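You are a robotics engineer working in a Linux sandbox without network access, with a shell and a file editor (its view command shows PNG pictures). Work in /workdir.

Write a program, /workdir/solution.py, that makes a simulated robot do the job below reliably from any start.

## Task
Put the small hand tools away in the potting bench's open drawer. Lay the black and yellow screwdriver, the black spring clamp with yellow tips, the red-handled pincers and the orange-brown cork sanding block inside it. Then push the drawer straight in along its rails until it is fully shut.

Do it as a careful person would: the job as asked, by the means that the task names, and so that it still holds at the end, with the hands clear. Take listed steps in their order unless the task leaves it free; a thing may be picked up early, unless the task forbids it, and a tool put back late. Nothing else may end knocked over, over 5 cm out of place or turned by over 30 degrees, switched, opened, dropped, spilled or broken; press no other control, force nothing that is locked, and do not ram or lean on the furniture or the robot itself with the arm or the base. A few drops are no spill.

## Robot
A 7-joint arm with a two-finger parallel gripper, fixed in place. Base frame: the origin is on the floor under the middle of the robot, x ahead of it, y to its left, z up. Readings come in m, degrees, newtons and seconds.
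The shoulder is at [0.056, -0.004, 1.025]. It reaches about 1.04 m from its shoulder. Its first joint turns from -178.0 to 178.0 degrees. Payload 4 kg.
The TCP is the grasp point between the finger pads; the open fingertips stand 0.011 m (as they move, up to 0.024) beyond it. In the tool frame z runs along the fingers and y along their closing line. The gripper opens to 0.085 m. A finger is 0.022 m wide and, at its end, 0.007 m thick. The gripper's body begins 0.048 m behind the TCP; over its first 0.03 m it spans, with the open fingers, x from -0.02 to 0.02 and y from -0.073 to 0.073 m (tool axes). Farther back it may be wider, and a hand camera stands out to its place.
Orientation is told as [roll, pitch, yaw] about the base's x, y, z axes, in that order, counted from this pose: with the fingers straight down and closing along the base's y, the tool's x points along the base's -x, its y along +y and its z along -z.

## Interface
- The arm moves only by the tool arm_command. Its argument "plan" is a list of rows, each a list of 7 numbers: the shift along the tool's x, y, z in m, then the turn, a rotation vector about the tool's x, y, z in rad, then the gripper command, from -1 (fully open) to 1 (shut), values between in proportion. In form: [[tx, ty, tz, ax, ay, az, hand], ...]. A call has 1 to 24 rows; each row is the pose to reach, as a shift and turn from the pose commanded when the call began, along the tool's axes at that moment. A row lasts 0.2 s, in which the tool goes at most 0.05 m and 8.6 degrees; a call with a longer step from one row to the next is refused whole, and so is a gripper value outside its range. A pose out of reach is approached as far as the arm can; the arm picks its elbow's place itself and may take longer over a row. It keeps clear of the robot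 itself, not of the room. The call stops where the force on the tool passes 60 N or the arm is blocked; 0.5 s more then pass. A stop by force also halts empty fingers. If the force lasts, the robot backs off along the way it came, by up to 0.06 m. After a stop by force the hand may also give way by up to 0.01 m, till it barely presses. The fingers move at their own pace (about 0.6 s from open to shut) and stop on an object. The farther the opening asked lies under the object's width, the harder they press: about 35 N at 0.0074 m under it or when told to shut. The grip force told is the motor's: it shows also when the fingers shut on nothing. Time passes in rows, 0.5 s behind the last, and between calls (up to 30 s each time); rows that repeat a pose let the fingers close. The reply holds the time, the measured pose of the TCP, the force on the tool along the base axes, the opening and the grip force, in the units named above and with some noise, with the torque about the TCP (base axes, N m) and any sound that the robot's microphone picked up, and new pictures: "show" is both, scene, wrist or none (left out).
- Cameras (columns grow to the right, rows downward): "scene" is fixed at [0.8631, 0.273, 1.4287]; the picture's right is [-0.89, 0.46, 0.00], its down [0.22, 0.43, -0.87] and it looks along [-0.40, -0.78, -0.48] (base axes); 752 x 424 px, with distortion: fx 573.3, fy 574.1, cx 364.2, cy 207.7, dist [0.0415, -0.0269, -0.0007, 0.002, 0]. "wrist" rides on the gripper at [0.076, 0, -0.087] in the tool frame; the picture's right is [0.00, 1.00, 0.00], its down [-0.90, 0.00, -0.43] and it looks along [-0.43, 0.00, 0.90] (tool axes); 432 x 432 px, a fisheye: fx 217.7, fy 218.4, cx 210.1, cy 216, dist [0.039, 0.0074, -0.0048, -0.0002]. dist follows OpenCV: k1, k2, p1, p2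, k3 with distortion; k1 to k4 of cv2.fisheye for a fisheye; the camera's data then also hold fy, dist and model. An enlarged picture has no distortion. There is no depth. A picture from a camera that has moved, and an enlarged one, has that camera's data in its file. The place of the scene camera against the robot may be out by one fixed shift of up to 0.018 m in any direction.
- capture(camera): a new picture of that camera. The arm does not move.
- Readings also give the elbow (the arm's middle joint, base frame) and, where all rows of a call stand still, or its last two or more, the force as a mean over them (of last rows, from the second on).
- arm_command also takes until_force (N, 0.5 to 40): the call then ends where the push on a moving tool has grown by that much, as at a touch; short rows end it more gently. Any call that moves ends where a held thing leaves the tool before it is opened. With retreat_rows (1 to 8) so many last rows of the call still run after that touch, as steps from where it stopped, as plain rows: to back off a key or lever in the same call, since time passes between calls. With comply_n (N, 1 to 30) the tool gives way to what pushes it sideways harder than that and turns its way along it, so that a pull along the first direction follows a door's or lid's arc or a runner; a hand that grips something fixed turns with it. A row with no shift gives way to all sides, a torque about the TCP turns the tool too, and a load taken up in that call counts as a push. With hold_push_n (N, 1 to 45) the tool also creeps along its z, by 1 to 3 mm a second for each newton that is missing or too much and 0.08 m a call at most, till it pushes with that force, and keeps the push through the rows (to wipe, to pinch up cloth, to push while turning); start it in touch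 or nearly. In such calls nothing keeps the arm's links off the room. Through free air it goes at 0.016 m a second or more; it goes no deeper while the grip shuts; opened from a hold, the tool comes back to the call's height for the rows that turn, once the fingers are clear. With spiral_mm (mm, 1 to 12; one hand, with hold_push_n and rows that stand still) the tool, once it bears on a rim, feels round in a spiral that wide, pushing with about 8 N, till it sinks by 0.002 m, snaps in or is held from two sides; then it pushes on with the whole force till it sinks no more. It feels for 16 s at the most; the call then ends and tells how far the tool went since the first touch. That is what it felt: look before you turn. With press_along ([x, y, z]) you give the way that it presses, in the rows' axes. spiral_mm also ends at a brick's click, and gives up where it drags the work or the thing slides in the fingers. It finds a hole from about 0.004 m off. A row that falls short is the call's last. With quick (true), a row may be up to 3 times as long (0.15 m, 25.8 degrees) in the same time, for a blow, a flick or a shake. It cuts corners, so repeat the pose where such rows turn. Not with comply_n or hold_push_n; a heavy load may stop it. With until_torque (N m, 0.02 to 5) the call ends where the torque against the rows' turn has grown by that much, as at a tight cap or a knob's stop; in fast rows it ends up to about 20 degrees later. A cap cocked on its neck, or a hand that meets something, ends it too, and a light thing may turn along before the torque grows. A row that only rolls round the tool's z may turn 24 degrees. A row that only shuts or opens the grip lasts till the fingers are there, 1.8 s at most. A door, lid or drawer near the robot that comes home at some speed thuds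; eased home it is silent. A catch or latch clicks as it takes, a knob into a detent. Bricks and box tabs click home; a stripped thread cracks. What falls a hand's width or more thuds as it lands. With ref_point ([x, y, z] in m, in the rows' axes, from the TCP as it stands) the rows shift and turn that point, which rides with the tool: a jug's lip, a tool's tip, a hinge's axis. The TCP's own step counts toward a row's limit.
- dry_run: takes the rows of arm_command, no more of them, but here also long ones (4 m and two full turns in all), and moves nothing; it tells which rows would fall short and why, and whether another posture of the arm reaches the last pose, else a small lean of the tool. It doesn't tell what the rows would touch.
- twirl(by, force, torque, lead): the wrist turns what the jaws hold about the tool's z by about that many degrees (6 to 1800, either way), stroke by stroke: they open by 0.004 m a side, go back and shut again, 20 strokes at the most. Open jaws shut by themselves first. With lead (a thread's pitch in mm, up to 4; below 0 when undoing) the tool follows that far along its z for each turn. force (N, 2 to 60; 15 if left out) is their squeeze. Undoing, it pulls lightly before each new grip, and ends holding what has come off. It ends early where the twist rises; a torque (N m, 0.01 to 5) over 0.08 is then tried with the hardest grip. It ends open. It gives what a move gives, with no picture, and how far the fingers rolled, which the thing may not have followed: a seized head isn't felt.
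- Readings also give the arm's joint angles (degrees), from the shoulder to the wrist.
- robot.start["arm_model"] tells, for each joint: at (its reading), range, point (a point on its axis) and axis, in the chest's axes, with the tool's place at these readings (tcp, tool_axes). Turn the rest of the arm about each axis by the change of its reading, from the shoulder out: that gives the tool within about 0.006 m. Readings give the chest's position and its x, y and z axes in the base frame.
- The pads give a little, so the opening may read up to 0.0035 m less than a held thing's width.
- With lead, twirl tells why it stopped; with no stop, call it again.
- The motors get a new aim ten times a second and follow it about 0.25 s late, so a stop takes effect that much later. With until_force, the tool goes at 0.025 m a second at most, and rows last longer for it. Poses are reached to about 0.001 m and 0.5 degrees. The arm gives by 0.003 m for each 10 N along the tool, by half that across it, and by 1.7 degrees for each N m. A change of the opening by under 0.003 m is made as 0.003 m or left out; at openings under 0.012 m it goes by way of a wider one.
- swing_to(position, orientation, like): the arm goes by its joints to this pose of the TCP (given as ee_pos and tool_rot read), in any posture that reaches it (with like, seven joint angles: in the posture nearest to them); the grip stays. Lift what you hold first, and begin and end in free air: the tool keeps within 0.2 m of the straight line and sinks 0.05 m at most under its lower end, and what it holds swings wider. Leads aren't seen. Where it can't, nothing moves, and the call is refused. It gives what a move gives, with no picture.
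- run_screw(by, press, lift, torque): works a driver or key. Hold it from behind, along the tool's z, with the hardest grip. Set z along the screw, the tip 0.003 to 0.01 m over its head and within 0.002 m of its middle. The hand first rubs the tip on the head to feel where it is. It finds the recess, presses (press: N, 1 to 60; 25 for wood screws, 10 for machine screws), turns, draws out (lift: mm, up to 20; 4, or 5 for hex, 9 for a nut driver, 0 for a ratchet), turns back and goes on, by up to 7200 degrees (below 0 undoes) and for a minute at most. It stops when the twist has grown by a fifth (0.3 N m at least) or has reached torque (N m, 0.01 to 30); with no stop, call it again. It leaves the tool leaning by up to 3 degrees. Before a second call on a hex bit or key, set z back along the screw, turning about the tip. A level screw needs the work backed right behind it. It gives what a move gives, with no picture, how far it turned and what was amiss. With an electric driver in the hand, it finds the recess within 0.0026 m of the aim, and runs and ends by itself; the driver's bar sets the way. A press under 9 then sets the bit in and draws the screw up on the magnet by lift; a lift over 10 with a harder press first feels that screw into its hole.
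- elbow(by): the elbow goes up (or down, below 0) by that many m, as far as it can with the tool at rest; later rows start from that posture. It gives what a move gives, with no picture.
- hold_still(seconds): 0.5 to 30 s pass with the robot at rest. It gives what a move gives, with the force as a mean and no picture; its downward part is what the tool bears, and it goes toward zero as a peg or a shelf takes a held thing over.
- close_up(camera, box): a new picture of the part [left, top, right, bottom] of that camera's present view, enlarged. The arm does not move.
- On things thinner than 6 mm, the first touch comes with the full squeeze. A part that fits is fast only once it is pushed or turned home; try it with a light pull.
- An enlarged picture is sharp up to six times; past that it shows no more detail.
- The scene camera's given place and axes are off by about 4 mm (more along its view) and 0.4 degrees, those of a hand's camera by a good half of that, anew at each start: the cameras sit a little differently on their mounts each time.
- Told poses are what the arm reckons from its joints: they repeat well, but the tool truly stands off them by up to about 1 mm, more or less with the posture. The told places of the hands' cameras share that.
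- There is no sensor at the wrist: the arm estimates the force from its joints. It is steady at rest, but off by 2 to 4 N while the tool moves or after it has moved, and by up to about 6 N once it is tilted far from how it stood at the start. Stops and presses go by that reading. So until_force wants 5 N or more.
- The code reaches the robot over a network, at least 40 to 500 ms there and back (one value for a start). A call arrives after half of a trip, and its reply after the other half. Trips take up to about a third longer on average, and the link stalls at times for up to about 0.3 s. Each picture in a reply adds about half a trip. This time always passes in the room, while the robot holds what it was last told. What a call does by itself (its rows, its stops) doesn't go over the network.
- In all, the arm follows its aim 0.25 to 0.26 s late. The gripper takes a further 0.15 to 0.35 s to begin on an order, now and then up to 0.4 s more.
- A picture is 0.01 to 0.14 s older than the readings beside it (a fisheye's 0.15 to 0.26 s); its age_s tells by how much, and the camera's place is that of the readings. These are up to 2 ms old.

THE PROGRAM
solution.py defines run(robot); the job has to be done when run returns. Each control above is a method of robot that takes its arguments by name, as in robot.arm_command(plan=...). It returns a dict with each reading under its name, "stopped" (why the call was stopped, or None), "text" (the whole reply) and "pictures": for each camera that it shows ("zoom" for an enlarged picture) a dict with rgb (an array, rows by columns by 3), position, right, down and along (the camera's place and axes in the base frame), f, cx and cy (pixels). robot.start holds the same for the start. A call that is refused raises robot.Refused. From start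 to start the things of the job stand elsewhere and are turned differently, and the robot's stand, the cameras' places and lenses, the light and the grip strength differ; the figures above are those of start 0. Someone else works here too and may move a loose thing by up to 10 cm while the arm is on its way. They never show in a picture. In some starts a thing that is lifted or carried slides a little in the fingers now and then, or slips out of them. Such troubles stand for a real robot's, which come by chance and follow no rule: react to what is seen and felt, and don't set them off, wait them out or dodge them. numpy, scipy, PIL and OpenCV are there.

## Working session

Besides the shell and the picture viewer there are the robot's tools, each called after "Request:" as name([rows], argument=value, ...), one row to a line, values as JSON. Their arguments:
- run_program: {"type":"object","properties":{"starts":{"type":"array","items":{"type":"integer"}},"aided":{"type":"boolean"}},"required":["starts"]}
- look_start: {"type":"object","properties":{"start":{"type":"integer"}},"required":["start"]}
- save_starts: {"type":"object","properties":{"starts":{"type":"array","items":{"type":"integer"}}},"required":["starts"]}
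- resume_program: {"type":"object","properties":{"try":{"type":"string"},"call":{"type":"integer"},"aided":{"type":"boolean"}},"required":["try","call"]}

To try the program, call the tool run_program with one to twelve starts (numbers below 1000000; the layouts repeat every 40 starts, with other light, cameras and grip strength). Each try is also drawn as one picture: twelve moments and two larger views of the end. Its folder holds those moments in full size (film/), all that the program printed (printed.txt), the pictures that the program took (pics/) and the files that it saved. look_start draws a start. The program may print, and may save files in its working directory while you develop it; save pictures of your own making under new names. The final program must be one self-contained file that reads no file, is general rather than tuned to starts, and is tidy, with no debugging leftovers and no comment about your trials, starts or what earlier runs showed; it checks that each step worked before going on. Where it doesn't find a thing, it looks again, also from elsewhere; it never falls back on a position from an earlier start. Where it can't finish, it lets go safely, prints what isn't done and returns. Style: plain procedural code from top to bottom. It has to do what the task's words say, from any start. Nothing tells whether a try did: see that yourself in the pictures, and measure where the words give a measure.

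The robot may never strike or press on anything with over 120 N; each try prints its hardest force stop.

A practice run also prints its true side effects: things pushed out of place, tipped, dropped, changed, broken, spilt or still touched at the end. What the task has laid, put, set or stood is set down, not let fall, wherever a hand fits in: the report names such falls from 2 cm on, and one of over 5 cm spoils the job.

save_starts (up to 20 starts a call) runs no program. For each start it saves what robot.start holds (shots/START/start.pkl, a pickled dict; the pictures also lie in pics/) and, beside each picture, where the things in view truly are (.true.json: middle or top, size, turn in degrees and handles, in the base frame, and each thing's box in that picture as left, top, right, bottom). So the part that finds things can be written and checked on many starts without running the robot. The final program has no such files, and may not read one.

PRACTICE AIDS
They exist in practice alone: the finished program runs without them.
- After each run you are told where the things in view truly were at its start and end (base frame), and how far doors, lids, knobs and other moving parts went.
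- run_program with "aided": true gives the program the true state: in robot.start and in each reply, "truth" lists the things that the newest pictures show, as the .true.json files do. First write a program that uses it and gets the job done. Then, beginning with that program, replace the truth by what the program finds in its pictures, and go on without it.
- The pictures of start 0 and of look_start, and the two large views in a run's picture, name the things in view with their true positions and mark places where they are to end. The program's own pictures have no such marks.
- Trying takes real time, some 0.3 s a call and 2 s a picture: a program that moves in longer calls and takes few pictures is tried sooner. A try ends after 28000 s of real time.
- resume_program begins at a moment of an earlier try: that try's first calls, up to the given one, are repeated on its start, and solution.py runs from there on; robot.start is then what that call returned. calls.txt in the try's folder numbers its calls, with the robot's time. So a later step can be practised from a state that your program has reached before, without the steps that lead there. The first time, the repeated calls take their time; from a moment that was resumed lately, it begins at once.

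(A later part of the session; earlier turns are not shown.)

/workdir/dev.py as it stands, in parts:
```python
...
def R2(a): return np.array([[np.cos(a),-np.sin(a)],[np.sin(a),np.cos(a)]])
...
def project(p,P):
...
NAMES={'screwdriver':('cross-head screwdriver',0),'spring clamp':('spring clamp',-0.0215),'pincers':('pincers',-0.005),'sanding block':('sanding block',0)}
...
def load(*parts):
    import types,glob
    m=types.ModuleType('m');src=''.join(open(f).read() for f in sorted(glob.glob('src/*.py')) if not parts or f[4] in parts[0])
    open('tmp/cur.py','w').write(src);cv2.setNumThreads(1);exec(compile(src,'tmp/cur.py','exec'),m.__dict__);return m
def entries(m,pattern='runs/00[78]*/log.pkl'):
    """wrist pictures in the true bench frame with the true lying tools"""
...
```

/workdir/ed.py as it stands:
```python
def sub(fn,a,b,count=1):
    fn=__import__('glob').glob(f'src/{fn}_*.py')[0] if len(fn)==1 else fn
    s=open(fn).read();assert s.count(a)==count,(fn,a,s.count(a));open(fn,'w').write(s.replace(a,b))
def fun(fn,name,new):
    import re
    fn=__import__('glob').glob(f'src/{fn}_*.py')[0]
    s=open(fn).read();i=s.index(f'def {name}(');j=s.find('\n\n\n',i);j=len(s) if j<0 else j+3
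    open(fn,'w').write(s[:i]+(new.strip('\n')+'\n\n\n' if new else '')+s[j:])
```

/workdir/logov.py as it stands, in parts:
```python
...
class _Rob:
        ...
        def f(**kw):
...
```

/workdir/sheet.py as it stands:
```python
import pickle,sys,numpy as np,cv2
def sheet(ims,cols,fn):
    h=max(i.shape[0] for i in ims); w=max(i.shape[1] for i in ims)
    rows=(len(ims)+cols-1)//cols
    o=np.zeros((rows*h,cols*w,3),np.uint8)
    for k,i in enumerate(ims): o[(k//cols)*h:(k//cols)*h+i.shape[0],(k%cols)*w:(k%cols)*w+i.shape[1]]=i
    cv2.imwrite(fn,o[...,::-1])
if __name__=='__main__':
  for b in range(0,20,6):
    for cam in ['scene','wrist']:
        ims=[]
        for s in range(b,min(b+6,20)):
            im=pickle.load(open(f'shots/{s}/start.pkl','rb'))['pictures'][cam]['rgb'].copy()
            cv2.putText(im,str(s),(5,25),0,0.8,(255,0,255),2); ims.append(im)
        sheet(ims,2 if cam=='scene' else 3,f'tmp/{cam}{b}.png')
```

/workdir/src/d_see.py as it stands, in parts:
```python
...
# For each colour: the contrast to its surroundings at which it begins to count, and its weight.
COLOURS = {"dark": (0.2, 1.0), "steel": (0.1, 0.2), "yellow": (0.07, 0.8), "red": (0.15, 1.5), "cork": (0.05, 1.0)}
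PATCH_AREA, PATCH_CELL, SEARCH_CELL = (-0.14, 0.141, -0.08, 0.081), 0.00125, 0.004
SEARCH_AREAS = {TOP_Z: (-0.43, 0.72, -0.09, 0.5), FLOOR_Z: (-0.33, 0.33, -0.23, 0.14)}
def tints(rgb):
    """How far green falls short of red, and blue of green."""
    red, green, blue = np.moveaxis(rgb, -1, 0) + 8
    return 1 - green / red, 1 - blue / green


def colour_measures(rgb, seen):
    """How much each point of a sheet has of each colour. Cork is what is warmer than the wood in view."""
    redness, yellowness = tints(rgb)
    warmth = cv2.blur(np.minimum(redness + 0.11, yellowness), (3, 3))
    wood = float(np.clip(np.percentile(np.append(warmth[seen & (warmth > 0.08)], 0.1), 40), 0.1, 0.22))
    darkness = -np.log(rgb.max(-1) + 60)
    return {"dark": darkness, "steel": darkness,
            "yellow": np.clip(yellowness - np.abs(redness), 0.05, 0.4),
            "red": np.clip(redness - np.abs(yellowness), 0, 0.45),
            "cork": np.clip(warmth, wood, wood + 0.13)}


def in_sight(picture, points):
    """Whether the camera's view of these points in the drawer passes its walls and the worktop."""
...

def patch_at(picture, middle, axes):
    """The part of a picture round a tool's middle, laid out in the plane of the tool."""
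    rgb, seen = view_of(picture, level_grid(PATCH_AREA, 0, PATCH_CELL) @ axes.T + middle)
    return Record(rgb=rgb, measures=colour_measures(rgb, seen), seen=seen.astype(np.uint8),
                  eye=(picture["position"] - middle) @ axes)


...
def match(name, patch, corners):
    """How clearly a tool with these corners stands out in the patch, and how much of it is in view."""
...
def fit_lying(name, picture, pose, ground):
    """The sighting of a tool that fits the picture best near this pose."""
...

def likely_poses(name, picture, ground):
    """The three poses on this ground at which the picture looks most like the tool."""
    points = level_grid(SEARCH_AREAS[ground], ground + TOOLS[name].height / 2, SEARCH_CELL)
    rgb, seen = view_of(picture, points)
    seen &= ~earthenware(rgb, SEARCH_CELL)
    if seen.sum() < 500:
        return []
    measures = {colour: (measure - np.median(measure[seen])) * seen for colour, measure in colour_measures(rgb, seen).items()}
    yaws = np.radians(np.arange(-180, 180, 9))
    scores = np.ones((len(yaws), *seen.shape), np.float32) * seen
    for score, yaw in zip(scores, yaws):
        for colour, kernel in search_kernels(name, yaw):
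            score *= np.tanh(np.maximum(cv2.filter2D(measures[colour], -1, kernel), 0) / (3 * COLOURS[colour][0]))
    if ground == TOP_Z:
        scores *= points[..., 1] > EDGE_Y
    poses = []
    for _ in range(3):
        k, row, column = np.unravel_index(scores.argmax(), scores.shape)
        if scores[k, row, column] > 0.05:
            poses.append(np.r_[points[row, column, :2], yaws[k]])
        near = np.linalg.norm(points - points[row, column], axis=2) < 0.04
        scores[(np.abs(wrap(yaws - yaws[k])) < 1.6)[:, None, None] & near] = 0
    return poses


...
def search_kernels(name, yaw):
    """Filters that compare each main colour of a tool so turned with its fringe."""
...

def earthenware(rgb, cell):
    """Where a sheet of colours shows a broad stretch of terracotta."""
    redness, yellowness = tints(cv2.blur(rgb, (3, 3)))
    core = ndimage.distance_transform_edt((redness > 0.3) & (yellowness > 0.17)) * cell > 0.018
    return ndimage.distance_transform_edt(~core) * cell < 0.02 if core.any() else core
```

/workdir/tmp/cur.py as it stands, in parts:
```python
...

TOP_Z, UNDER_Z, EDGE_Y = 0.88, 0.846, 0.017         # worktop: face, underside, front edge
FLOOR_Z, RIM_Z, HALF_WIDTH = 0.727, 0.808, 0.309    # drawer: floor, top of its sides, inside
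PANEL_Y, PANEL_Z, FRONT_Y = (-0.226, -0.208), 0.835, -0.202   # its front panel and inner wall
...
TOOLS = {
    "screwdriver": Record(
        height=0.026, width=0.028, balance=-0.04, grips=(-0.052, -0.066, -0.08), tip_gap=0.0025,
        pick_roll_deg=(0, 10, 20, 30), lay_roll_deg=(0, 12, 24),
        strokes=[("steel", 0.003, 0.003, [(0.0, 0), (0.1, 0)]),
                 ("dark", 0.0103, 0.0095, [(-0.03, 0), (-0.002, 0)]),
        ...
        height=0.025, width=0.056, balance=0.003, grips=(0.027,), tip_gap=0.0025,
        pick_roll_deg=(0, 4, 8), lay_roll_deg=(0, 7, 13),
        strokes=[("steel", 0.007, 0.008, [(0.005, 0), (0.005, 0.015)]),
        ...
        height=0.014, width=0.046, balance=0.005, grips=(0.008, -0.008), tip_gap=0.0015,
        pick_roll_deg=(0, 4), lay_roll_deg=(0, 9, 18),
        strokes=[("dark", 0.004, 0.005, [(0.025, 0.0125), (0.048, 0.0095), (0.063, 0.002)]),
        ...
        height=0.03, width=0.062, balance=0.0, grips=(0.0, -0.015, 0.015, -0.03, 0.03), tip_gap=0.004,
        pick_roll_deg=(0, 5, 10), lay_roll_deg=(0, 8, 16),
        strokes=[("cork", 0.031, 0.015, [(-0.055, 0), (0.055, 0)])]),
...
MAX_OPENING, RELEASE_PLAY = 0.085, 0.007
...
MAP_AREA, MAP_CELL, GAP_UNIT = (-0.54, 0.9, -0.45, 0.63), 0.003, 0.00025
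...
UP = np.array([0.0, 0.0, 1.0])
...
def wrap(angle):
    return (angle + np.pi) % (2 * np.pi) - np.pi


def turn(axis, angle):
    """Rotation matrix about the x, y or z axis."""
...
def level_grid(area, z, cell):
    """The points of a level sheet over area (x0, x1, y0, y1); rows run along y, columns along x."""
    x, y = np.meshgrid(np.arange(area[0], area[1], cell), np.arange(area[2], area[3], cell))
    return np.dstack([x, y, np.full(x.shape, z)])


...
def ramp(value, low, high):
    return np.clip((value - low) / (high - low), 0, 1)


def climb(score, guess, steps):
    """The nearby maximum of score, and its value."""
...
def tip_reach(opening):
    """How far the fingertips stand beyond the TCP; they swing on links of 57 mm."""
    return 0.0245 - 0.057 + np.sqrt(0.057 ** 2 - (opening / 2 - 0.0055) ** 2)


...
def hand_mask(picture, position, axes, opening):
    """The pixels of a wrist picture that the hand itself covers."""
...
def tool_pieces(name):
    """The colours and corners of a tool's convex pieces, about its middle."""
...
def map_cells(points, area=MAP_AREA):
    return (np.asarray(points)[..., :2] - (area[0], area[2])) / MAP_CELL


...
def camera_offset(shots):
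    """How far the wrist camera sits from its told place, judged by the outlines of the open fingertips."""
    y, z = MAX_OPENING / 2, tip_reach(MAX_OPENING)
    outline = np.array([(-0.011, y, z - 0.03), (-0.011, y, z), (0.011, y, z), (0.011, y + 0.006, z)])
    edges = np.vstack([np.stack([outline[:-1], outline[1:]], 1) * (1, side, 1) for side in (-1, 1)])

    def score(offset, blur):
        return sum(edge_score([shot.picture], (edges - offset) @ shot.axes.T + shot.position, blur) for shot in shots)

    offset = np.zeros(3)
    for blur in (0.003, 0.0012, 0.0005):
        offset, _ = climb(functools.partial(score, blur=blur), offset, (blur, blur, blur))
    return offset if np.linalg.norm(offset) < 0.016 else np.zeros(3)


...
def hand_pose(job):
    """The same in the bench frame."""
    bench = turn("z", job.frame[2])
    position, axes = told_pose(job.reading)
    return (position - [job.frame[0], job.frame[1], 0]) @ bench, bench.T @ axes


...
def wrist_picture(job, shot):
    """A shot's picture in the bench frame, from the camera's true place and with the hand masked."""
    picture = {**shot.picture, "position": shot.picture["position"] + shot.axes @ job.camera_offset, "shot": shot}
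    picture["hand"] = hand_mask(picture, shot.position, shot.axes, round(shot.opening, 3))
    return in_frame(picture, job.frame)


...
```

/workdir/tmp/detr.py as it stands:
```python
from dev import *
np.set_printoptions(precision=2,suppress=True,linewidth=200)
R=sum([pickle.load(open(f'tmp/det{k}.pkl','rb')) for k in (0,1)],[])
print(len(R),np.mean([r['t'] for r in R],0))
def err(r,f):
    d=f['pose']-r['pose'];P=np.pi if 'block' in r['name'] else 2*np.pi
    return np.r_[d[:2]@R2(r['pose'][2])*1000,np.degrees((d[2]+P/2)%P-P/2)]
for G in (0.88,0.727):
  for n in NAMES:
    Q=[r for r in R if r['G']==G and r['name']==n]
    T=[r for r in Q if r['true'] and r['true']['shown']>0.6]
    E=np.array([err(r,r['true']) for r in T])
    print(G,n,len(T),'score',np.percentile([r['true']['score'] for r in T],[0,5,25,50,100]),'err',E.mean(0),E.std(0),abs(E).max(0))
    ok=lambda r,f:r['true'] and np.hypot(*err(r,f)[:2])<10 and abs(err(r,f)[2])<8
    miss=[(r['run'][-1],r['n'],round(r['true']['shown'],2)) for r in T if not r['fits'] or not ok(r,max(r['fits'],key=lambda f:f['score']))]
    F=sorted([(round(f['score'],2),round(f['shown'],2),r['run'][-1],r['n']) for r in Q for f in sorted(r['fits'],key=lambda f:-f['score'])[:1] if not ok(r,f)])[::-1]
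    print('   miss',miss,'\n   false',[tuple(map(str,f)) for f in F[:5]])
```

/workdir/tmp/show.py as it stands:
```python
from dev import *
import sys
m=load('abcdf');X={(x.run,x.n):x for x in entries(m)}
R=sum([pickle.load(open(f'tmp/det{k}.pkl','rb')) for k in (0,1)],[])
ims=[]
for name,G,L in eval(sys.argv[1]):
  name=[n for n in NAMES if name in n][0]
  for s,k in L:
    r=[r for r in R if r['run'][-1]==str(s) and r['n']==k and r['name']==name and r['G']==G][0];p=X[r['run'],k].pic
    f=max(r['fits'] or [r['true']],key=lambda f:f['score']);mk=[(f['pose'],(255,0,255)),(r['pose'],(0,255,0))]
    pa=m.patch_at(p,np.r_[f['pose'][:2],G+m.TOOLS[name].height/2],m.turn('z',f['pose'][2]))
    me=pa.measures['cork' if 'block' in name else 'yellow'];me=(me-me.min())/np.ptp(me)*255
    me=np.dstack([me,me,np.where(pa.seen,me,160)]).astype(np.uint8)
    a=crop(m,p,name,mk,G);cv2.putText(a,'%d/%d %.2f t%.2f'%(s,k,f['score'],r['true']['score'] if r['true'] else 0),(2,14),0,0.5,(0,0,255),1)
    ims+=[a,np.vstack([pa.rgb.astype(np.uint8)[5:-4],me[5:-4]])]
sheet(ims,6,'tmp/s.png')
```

View /workdir/tmp/s.png

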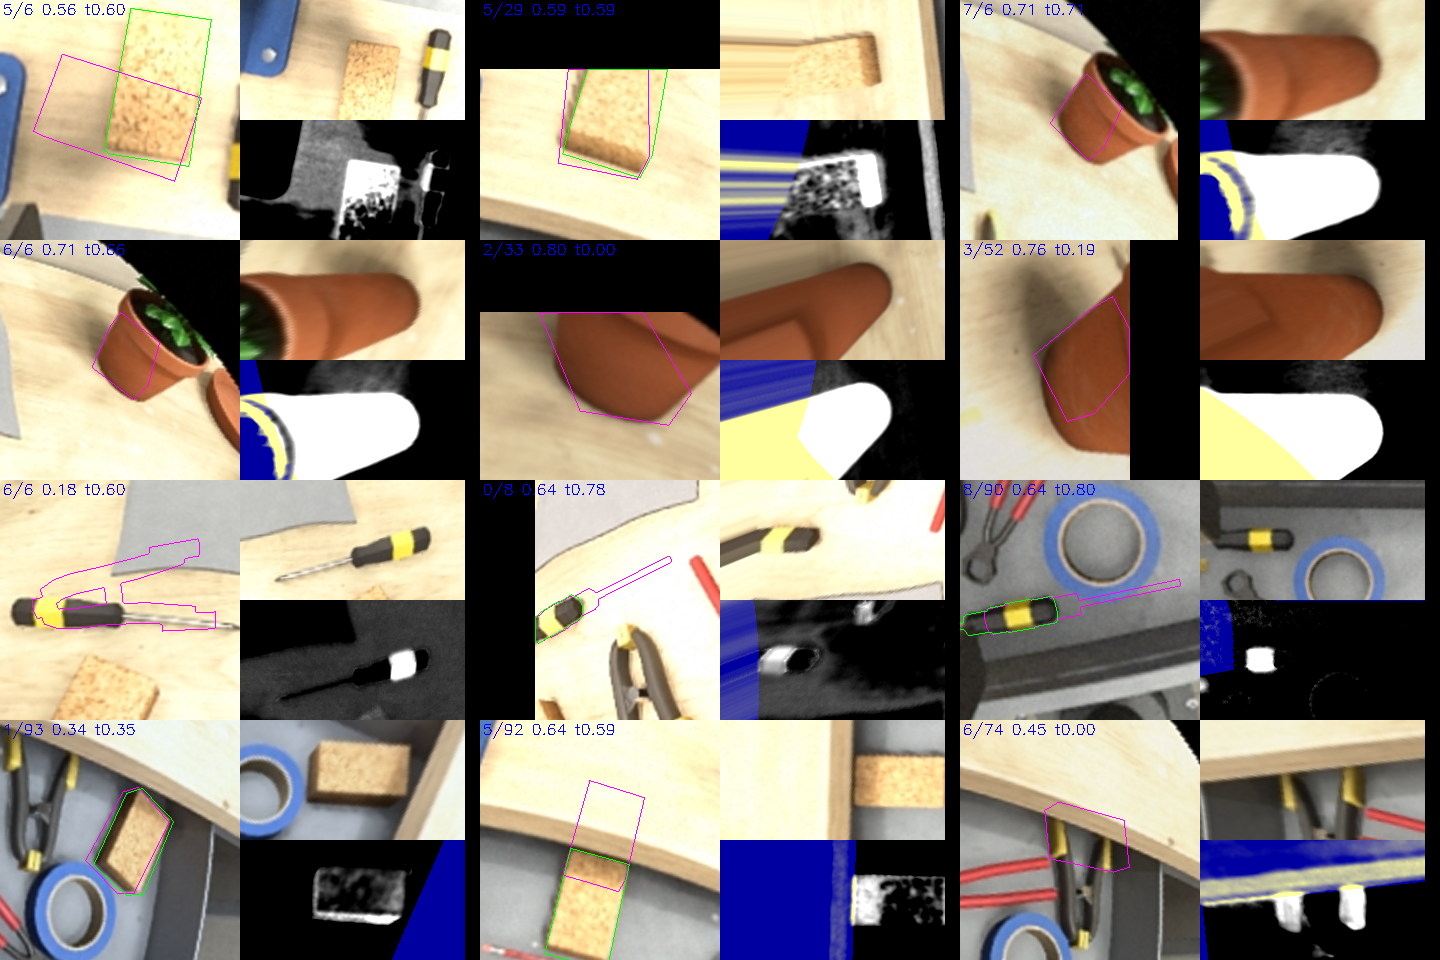

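```bash
cd /workdir && cat > tmp/a.py <<'E'
from dev import *
np.set_printoptions(precision=2,suppress=True,linewidth=200)
m=load('abcdf');X={(x.run,x.n):x for x in entries(m)}
R=sum([pickle.load(open(f'tmp/det{k}.pkl','rb')) for k in (0,1)],[]);S=[]
for run in sorted({r['run'] for r in R}):
    A=[];b=[]
    for r in R:
        if r['run']!=run or not r['true'] or r['true']['shown']<0.85 or 'block' in r['name']: continue
        x=X[run,r['n']];pos,ax=m.hand_pose(x.job);C=x.pic['position'];P=np.r_[r['pose'][:2],r['G']+0.01];d=P-C
        J=np.c_[np.eye(2),-d[:2]/d[2]]
        A.append(np.c_[J@ax,J@np.cross(ax.T,d).T*1000/57.3]);b.append((r['pose']-r['true']['pose'])[:2]*1000)
    A=np.vstack(A);b=np.concatenate(b);s=np.linalg.solve(A.T@A+np.diag([.3]*3+[10]*3),A.T@b);S.append(s)
    print(run[-1],len(b),s,'rms %.2f -> %.2f'%(b.std(),(b-A@s).std()))
print(np.mean(S,0),np.std(S,0))
ims=[]
for k in [('008_start5',6),('007_start3',6),('008_start7',6),('008_start8',6),('008_start5',75),('008_start1',93)]:
    rgb=X[k].pic['rgb'];g=np.log(cv2.GaussianBlur(rgb[...,1:].astype(np.float32).mean(2),(0,0),0.7)+60)
    e=np.sqrt(np.maximum(cv2.cornerMinEigenVal(g,5,ksize=3),0));e=cv2.medianBlur(e,5)
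    u,v,_=m.project(X[k].pic,np.r_[X[k].lying['sanding block'].pose[:2],X[k].lying['sanding block'].ground+0.03]);u,v=int(u),int(v)
    print(k,np.percentile(e[rgb.max(2)>120],[25,50,75])*1000,np.percentile(e[v-12:v+12,u-12:u+12],[10,50,90])*1000)
    sl=np.s_[max(v-100,0):v+100,max(u-120,0):u+120]
    ims.append(np.vstack([rgb[sl],np.dstack([np.clip(e[sl]*255/0.012,0,255).astype(np.uint8)]*3)]))
sheet(ims,6,'tmp/s.png')
E
python3 - < tmp/a.py
```

```text
3 50 [-1.06 -0.04 -3.28 -0.22 -0.26  0.04] rms 3.50 -> 1.26
4 40 [-0.23  1.01 -4.06  0.05  0.04 -0.03] rms 1.97 -> 0.92
0 62 [ 0.43 -0.66 -3.47 -0.18 -0.19  0.17] rms 2.20 -> 1.17
1 58 [-1.15  1.8  -4.33  0.19 -0.01  0.1 ] rms 2.23 -> 1.01
2 38 [-0.21  0.03 -3.    0.01  0.11  0.05] rms 1.73 -> 1.13
5 50 [-2.08 -0.35 -2.41 -0.12  0.05 -0.07] rms 2.01 -> 1.02
6 48 [ 1.24  0.94 -3.23 -0.06 -0.31  0.22] rms 2.28 -> 1.06
7 40 [-0.32  0.7  -4.03  0.12 -0.13  0.17] rms 2.47 -> 1.22
8 50 [-1.23  0.42 -2.48 -0.19  0.31  0.21] rms 1.76 -> 1.15
[-0.51  0.43 -3.37 -0.05 -0.04  0.1 ] [0.93 0.73 0.64 0.14 0.19 0.1 ]
('008_start5', 6) [3.26 5.03 8.87] [21.11 32.94 45.74]
('007_start3', 6) [3.31 4.87 8.08] [15.44 20.81 27.64]
('008_start7', 6) [4.24 5.84 8.99] [15.42 23.42 32.76]
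('008_start8', 6) [ 5.33  7.15 10.9 ] [28.42 37.5  50.1 ]
('008_start5', 75) [3.71 5.4  8.64] [25.69 38.36 55.55]
('008_start1', 93) [3.98 5.4  8.7 ] [15.1  20.73 28.49]
```

View /workdir/tmp/s.png

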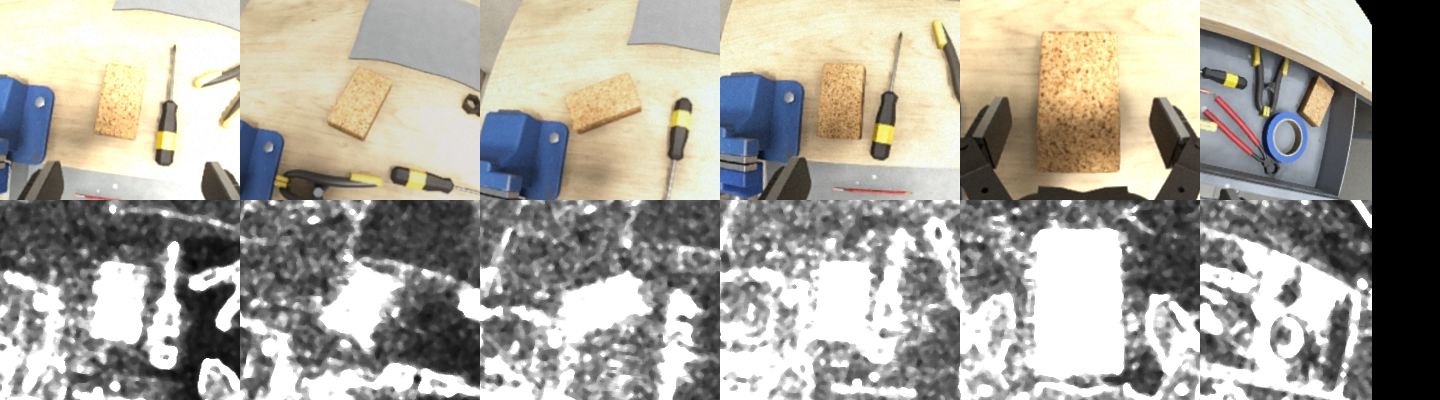

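```bash
cd /workdir && cat > tmp/a.py <<'E'
from dev import *
np.set_printoptions(precision=2,suppress=True,linewidth=200)
m=load('abcdf');X={(x.run,x.n):x for x in entries(m)}
R=sum([pickle.load(open(f'tmp/det{k}.pkl','rb')) for k in (0,1)],[])
runs=sorted({r['run'] for r in R});N=list(NAMES);A=[];b=[]
for r in R:
    if not r['true'] or r['true']['shown']<0.85 or np.hypot(*(r['pose']-r['true']['pose'])[:2])>0.009: continue
    x=X[r['run'],r['n']];pos,ax=m.hand_pose(x.job);C=x.pic['position'];P=np.r_[r['pose'][:2],r['G']+0.01];d=P-C
    J=np.c_[np.eye(2),-d[:2]/d[2]];a=np.zeros((2,6*len(runs)+12));i=runs.index(r['run']);k=N.index(r['name'])
    a[:,12+6*i:18+6*i]=np.c_[J@ax,J@np.cross(ax.T,d).T*1000/57.3]
    a[:,k]=J[:,2];a[:,4+k]=R2(r['pose'][2])[:,0];a[:,8:11]=J@ax
    w=np.cross(x.pic['along'],d);th=np.arctan2(np.linalg.norm(w),d@x.pic['along']);a[:,11]=J@np.cross(w/np.linalg.norm(w)*th,d)*10
    A.append(a);b.append((r['pose']-r['true']['pose'])[:2]*1000)
A=np.vstack(A);b=np.concatenate(b);H=np.linalg.inv(A.T@A+np.diag([.01]*12+([3]*3+[16]*3)*len(runs)));s=H@A.T@b
print('height',s[:4],'along',s[4:8],'cam',s[8:11],'scale%',s[11],'\nsd',np.sqrt(np.diag(H))[:12],(b-A@s).std());print(s[12:].reshape(-1,6))
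p=X['008_start5',6].pic;print({k:v for k,v in p.items() if k not in('rgb','hand','shot')})
E
python3 - < tmp/a.py
```

```text
height [-1.06 -1.47 -2.8  -1.06] along [ 0.64  0.44 -0.83  0.17] cam [-0.26  0.26 -4.09] scale% 0.19355995750223687 
sd [0.51 0.51 0.53 0.49 0.13 0.14 0.15 0.22 0.44 0.3  0.71 0.13] 1.1027449846996515
[[-0.44 -0.08  0.18 -0.21 -0.27 -0.01]
 [ 0.2  -0.18 -0.63 -0.08  0.1  -0.06]
 [ 0.02 -0.08 -0.11 -0.1  -0.06  0.17]
 [ 0.34  0.38 -0.83 -0.01 -0.12  0.03]
 [-0.15 -0.25  0.19 -0.01  0.1  -0.  ]
 [-0.45 -0.33  0.69 -0.08 -0.14 -0.16]
 [ 0.07  0.33  0.07 -0.05 -0.1   0.16]
 [ 0.41  0.06 -0.3   0.02 -0.12  0.18]
 [-0.    0.15  0.71 -0.18  0.16  0.24]]
{'position': array([-0.07,  0.05,  1.22]), 'right': array([0.99, 0.12, 0.  ]), 'down': array([ 0.12, -0.99, -0.1 ]), 'along': array([-0.01,  0.1 , -0.99]), 'f': 217.7, 'cx': 210.1, 'cy': 216.0, 'fy': 218.4, 'dist': array([ 0.04,  0.01, -0.  , -0.  ]), 'model': 'fisheye', 'age_s': 0.165}
```

```bash
cd /workdir && python3 - <<'E'
from ed import *
sub('c','y, z = MAX_OPENING / 2, tip_reach(MAX_OPENING)','y, z = MAX_OPENING / 2, 0.008')
sub('a','0.88, 0.846, 0.017','0.88, 0.849, 0.017')
fun('a','sample','''
def sample(picture, points, layer="rgb"):
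    """The picture's values at a 2-D array of points, and where these are in view and not behind the hand."""
    column, row, seen = project(picture, points)
    if "hand" in picture:
        seen &= cv2.remap(picture["hand"], column, row, cv2.INTER_NEAREST) == 0
    values = cv2.remap(picture[layer], column, row, cv2.INTER_LINEAR, borderMode=cv2.BORDER_REPLICATE)
    return values.astype(np.float32), seen


def speckle_of(rgb):
    """How speckled a picture is round each pixel, as opposed to plain or striped: from 0 to 1."""
    grey = np.log(cv2.GaussianBlur(rgb[..., 1:].mean(2, np.float32), (0, 0), 0.7) + 60)
    speckle = cv2.medianBlur(np.sqrt(np.abs(cv2.cornerMinEigenVal(grey, 5))), 5)
    return ramp(speckle / float(np.clip(np.median(speckle[rgb.max(2) > 120]), 0.004, 0.008)), 1.7, 3.5)
''')
sub('f','''    picture["hand"] = hand_mask(''','''    picture["speckle"] = speckle_of(picture["rgb"])
    picture["hand"] = hand_mask(''')
fun('d','colour_measures','')
fun('d','earthenware','')
fun('d','view_of','''
def earthenware(rgb, cell):
    """Where a sheet of colours shows a broad stretch of terracotta."""
    redness, yellowness = tints(cv2.blur(rgb, (3, 3)))
    terracotta = ((redness > 0.34) & (yellowness > 0.17)).astype(np.uint8)
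    thin = (cv2.distanceTransform(terracotta, cv2.DIST_L2, 5) * cell < 0.02).astype(np.uint8)
    return cv2.distanceTransform(thin, cv2.DIST_L2, 5) * cell < 0.023


def view_of(picture, points):
    """How much each point of a sheet has of each colour, and where nothing known hides it."""
    rgb, seen = sample(picture, points)
    redness, yellowness = tints(rgb)
    warmth = cv2.blur(np.minimum(redness + 0.11, yellowness), (3, 3))
    if points[..., 2].mean() < RIM_Z:
        seen &= in_sight(picture, points)
        wood = 0.1
    else:
        seen &= ~earthenware(rgb, np.linalg.norm(points[0, 1] - points[0, 0]))
        wood = float(np.clip(np.percentile(np.append(warmth[seen & (warmth > 0.08)], 0), 40), 0.1, 0.2))
    speckle = sample(picture, points, "speckle")[0] * ramp(warmth, 0.08, 0.13)
    darkness = -np.log(rgb.max(-1) + 60)
    return {"dark": darkness, "steel": darkness,
            "yellow": np.clip(yellowness - np.abs(redness), 0.05, 0.4),
            "red": np.clip(redness - np.abs(yellowness), 0, 0.45),
            "cork": np.minimum(0.8 * ramp(warmth, wood + 0.02, wood + 0.15) + 0.6 * speckle, 1)}, seen
''')
fun('d','patch_at','''
def patch_at(picture, middle, axes):
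    """The part of a picture round a tool's middle, laid out in the plane of the tool."""
    measures, seen = view_of(picture, level_grid(PATCH_AREA, 0, PATCH_CELL) @ axes.T + middle)
    return Record(measures=measures, seen=seen.astype(np.uint8), eye=(picture["position"] - middle) @ axes)
''')
sub('d','"cork": (0.05, 1.0)','"cork": (0.4, 1.0)')
fun('d','likely_poses','''
def likely_poses(name, picture, ground, area):
    """The poses in this area of the worktop or the drawer at which the picture looks most like the tool."""
    points = level_grid(area, ground + TOOLS[name].height / 2, SEARCH_CELL)
    measures, seen = view_of(picture, points)
    if seen.sum() < 500:
        return []
    box = ndimage.find_objects(ndimage.binary_dilation(seen, iterations=5).astype(np.uint8))[0]
    measures = {colour: ((values - np.median(values[seen])) * seen)[box] for colour, values in measures.items()}
    points = points[box]
    yaws = np.radians(np.arange(-180, 180, 9))
    scores = np.ones((len(yaws), 1, 1), np.float32) * ((ground < TOP_Z) | (points[..., 1] > EDGE_Y - 0.02))
    for score, yaw in zip(scores, yaws):
        for colour, kernel in search_kernels(name, yaw):
            contrast = cv2.filter2D(measures[colour], -1, kernel, borderType=cv2.BORDER_CONSTANT)
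            score *= np.tanh(np.maximum(contrast, 0) / (3 * COLOURS[colour][0]))
    poses = []
    while len(poses) < 4 and scores.max() > 0.03:
        k, row, column = np.unravel_index(scores.argmax(), scores.shape)
        poses.append(np.r_[points[row, column, :2], yaws[k]])
        near = np.linalg.norm(points - points[row, column], axis=2) < 0.04
        scores[(np.abs(wrap(yaws - yaws[k])) < 0.8)[:, None, None] & near] = 0
    return poses
''')
s=open('src/d_see.py').read()
s+='''def find_tool(name, pictures, ground, known=None):
    """The clearest sighting of a tool on this ground, near where it is known to have been if it is; or None."""
    area = SEARCH_AREAS[ground] if known is None else np.repeat(known.pose[:2], 2) + (-0.2, 0.2, -0.2, 0.2)
    fits = [fit_lying(name, picture, pose, ground) for picture in pictures
            for pose in likely_poses(name, picture, ground, area) + ([known.pose] if known else [])]
    fits = [fit for fit in fits if fit.score > TOOLS[name].least_score and fit.shown > 0.5]
    return max(fits, key=lambda fit: fit.score + 0.4 * fit.shown, default=None)


def seen_hold(name, picture, position, axes, hold):
    """The hold that the hand has on a tool according to the picture, if the tool has slid or swung; else None."""
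    offset, hold_axes = hold
    patch = patch_at(picture, position - axes @ hold_axes.T @ offset, axes @ hold_axes.T)
    corners = tool_pieces(name)[1]
    pivot = offset + hold_axes[:, 2] * offset[2] / -hold_axes[2, 2]

    def score(slip):
        return match(name, patch, (corners - pivot) @ turn("y", slip[2]).T + pivot + (slip[0], 0, slip[1]))[0]

    guess = max(itertools.product(np.arange(-0.024, 0.025, 0.008), (-0.005, 0), np.arange(-0.6, 0.61, 0.1)), key=score)
    slip, best = climb(score, np.array(guess), (0.004, 0.003, 0.05))
    #DBG
    if best < max(score(np.zeros(3)) + 0.1, 0.35):
        return None
    return (offset - pivot - (slip[0], 0, slip[1])) @ turn("y", slip[2]) + pivot, turn("y", slip[2]).T @ hold_axes


# ---------------------------------------------------------------- seeing what is in the way

def drawer_contents(pictures):
    """A height map of the coloured things in the grey drawer. What no picture shows counts as taken."""
    floor = level_grid(MAP_AREA, FLOOR_Z, MAP_CELL)
    taken = (np.abs(floor[..., 0]) < HALF_WIDTH) & (floor[..., 1] > FRONT_Y) & (floor[..., 1] < -FRONT_Y)
    heights = np.zeros(taken.shape, np.float32)
    for height in np.arange(0.004, 0.04, 0.008):
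        for picture in pictures:
            rgb, seen = sample(picture, floor + height * UP)
            seen &= in_sight(picture, floor + height * UP)
            if seen.any():
                rgb = cv2.blur(rgb + 20, (2, 2)) / np.median(rgb[seen] + 20, axis=0)
                coloured = ndimage.binary_opening(seen & (rgb.min(2) < 0.84 * rgb.max(2)), np.ones((2, 2)))
                taken &= ndimage.binary_fill_holes(ndimage.binary_dilation(coloured)) | ~seen
        heights[taken] = FLOOR_Z + height + 0.004
    return heights


def pots_in(pictures):
    """A height map of the clay pots on the worktop, which flare out above their feet."""
    top = level_grid(MAP_AREA, TOP_Z, MAP_CELL)
    views = [sample(picture, top) for picture in pictures]
    clay = np.array([earthenware(rgb, MAP_CELL) for rgb, _ in views])
    seen = np.array([seen for _, seen in views])
    feet = (clay & seen).any(0) & (clay | ~seen).all(0) & (top[..., 1] > EDGE_Y)
    feet = ndimage.binary_opening(feet, iterations=7)
    return np.float32(TOP_Z + 0.145) * (cv2.distanceTransform(np.uint8(~feet), cv2.DIST_L2, 5) * MAP_CELL < 0.025)


'''
open('src/d_see.py','w').write(s)
sub('a','lay_roll_deg=(0, 12, 24),','lay_roll_deg=(0, 12, 24), least_score=0.6,')
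sub('a','lay_roll_deg=(0, 7, 13),','lay_roll_deg=(0, 7, 13), least_score=0.38,')
sub('a','lay_roll_deg=(0, 9, 18),','lay_roll_deg=(0, 9, 18), least_score=0.52,')
sub('a','lay_roll_deg=(0, 8, 16),','lay_roll_deg=(0, 8, 16), least_score=0.52,')
E
cat > tmp/det.py <<'E'
from dev import *
import time,sys
m=load('abcdf');K=int(sys.argv[1]);R=[]
for i,x in enumerate(entries(m)):
    if x.held or 'shut' in x.who[-1] or (x.run in('007_start4','008_start2') and x.n>70) or x.run=='008_start9' or i%2!=K: continue
    if 'pick_up' in x.who[-1] and i%3: continue
    for G in ((m.TOP_Z,m.FLOOR_Z) if 'drawer_pictures' in x.who else (m.TOP_Z,)):
      for n in m.TOOLS:
        if len(sys.argv)>2 and sys.argv[2] not in n: continue
        t=time.process_time();c=m.likely_poses(n,x.pic,G,m.SEARCH_AREAS[G]);t1=time.process_time()
        fits=[m.fit_lying(n,x.pic,p,G) for p in c];t2=time.process_time()
        l=x.lying[n];tr=m.fit_lying(n,x.pic,l.pose,G) if l.ground==G else None
        R.append(dict(run=x.run,n=x.n,who=x.who,name=n,G=G,fits=[vars(f) for f in fits if f.shown>0.5],true=tr and vars(tr),pose=l.pose,fresh=l.fresh,t=(t1-t,t2-t1)))
pickle.dump(R,open(f'tmp/det{K}.pkl','wb'))
E
sed -i "s/    T=\[r for r in Q if/    if not Q: continue\n    T=[r for r in Q if/" tmp/detr.py
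time (OMP_NUM_THREADS=1 python3 - 0 < tmp/det.py & OMP_NUM_THREADS=1 python3 - 1 < tmp/det.py; wait); python3 - < tmp/detr.py | tr -d "'"
```

```text
824 [0.63 0.17]
0.88 screwdriver 35 score [0.76 0.77 0.81 0.83 0.88] err [-1.25  0.66 -0.01] [1.4  1.79 0.87] [2.74 3.63 2.26]
   miss [] 
   false [(0.57, 0.64, 0, 2), (0.56, 0.7, 1, 34), (0.56, 0.7, 0, 4), (0.55, 1.0, 8, 92), (0.54, 1.0, 8, 50)]
0.88 spring clamp 52 score [0.51 0.57 0.64 0.68 0.79] err [ 0.32 -0.22 -0.07] [1.82 1.88 0.89] [4.84 5.43 2.8 ]
   miss [] 
   false [(0.4, 0.72, 1, 53), (0.39, 0.6, 7, 29), (0.36, 0.75, 4, 17), (0.35, 1.0, 3, 62), (0.32, 0.65, 2, 29)]
0.88 pincers 52 score [0.72 0.73 0.81 0.84 0.88] err [ 1.11  0.55 -0.02] [1.27 1.57 0.49] [4.01 3.94 1.74]
   miss [] 
   false [(0.48, 1.0, 5, 29), (0.47, 1.0, 5, 4), (0.47, 0.99, 5, 50), (0.2, 0.68, 5, 12)]
0.88 sanding block 50 score [0.58 0.66 0.78 0.8  0.89] err [-0.36 -0.27  0.2 ] [2.14 3.15 2.77] [6.48 9.16 8.67]
   miss [(5, 29, 0.69), (0, 52, 1.0), (5, 4, 0.7), (5, 27, 0.8), (5, 50, 0.68)] 
   false [(0.69, 0.68, 5, 50), (0.68, 0.69, 5, 29), (0.66, 0.63, 6, 53), (0.65, 0.7, 5, 4), (0.64, 0.62, 6, 31)]
0.727 screwdriver 58 score [0.69 0.7  0.72 0.76 0.86] err [-0.79  0.16  0.94] [1.25 1.55 1.29] [3.13 4.33 3.73]
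   miss [] 
   false [(0.41, 0.92, 5, 48), (0.4, 0.92, 5, 69), (0.4, 0.91, 5, 90), (0.38, 0.8, 5, 27), (0.37, 0.91, 2, 2)]
0.727 spring clamp 44 score [0.41 0.42 0.49 0.55 0.62] err [-1.52 -1.26 -0.01] [2.37 1.86 0.8 ] [7.64 5.1  2.09]
   miss [] 
   false [(0.32, 0.81, 8, 27), (0.3, 0.84, 8, 2), (0.29, 1.0, 3, 2), (0.29, 0.85, 6, 2), (0.28, 1.0, 7, 27)]
0.727 pincers 26 score [0.58 0.6  0.68 0.75 0.83] err [2.6  0.42 0.01] [1.86 1.45 0.34] [6.67 3.26 0.67]
   miss [] 
   false [(0.35, 1.0, 8, 48), (0.3, 1.0, 7, 48), (0.3, 1.0, 7, 27), (0.29, 1.0, 4, 32), (0.28, 1.0, 4, 53)]
0.727 sanding block 12 score [0.81 0.82 0.85 0.87 0.9 ] err [ 0.98  0.51 -0.41] [3.3  1.52 0.92] [6.39 3.67 2.32]
   miss [] 
   false [(0.51, 0.54, 6, 53), (0.5, 0.54, 6, 74), (0.48, 0.54, 7, 72), (0.48, 0.53, 7, 50), (0.45, 0.55, 8, 48)]
real	5m59.565s
user	11m40.169s
sys	0m0.466s
```

```bash
cd /workdir && sed -i "s/np.vstack(\[pa.rgb.astype(np.uint8)\[5:-4\],me\[5:-4\]\])/me/" tmp/show.py && python3 - "[('block',.88,[(0,52),(5,27),(6,53)])]" < tmp/show.py; cat > tmp/a.py <<'E'
from dev import *
m=load('abcdf');X=list(entries(m));ims=[]
for run in ['007_start3','008_start0','008_start7','008_start8']:
    P=[x.pic for x in X if x.run==run];D=[x.pic for x in X if x.run==run and 'drawer_pictures' in x.who]
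    H=np.maximum(m.drawer_contents(D[-2:] if run[-1]=='8' else D[:2]),m.pots_in(P[:4]))
    im=cv2.applyColorMap(np.clip((H-0.72)/0.05*255,0,255).astype(np.uint8),cv2.COLORMAP_JET)[...,::-1].copy()
    c=lambda p:tuple(np.round(m.map_cells(p)).astype(int))
    cv2.circle(im,c([0.52,0.225]),28,(255,255,255),1);cv2.circle(im,c([0.17,-0.108]),19,(255,255,255),1)
    for b in [(-0.2375,-0.0025,-0.1365,-0.1195),(-0.186,-0.014,-0.062,-0.054)]: cv2.rectangle(im,c([b[0],b[2]]),c([b[1],b[3]]),(255,255,255),1)
    ims.append(im[::-1][20:290,60:420])
a=cv2.imread('tmp/s.png')[...,::-1];sheet([a,np.hstack(ims)],1,'tmp/s.png')
E
python3 - < tmp/a.py
```

```text
(no output)
```

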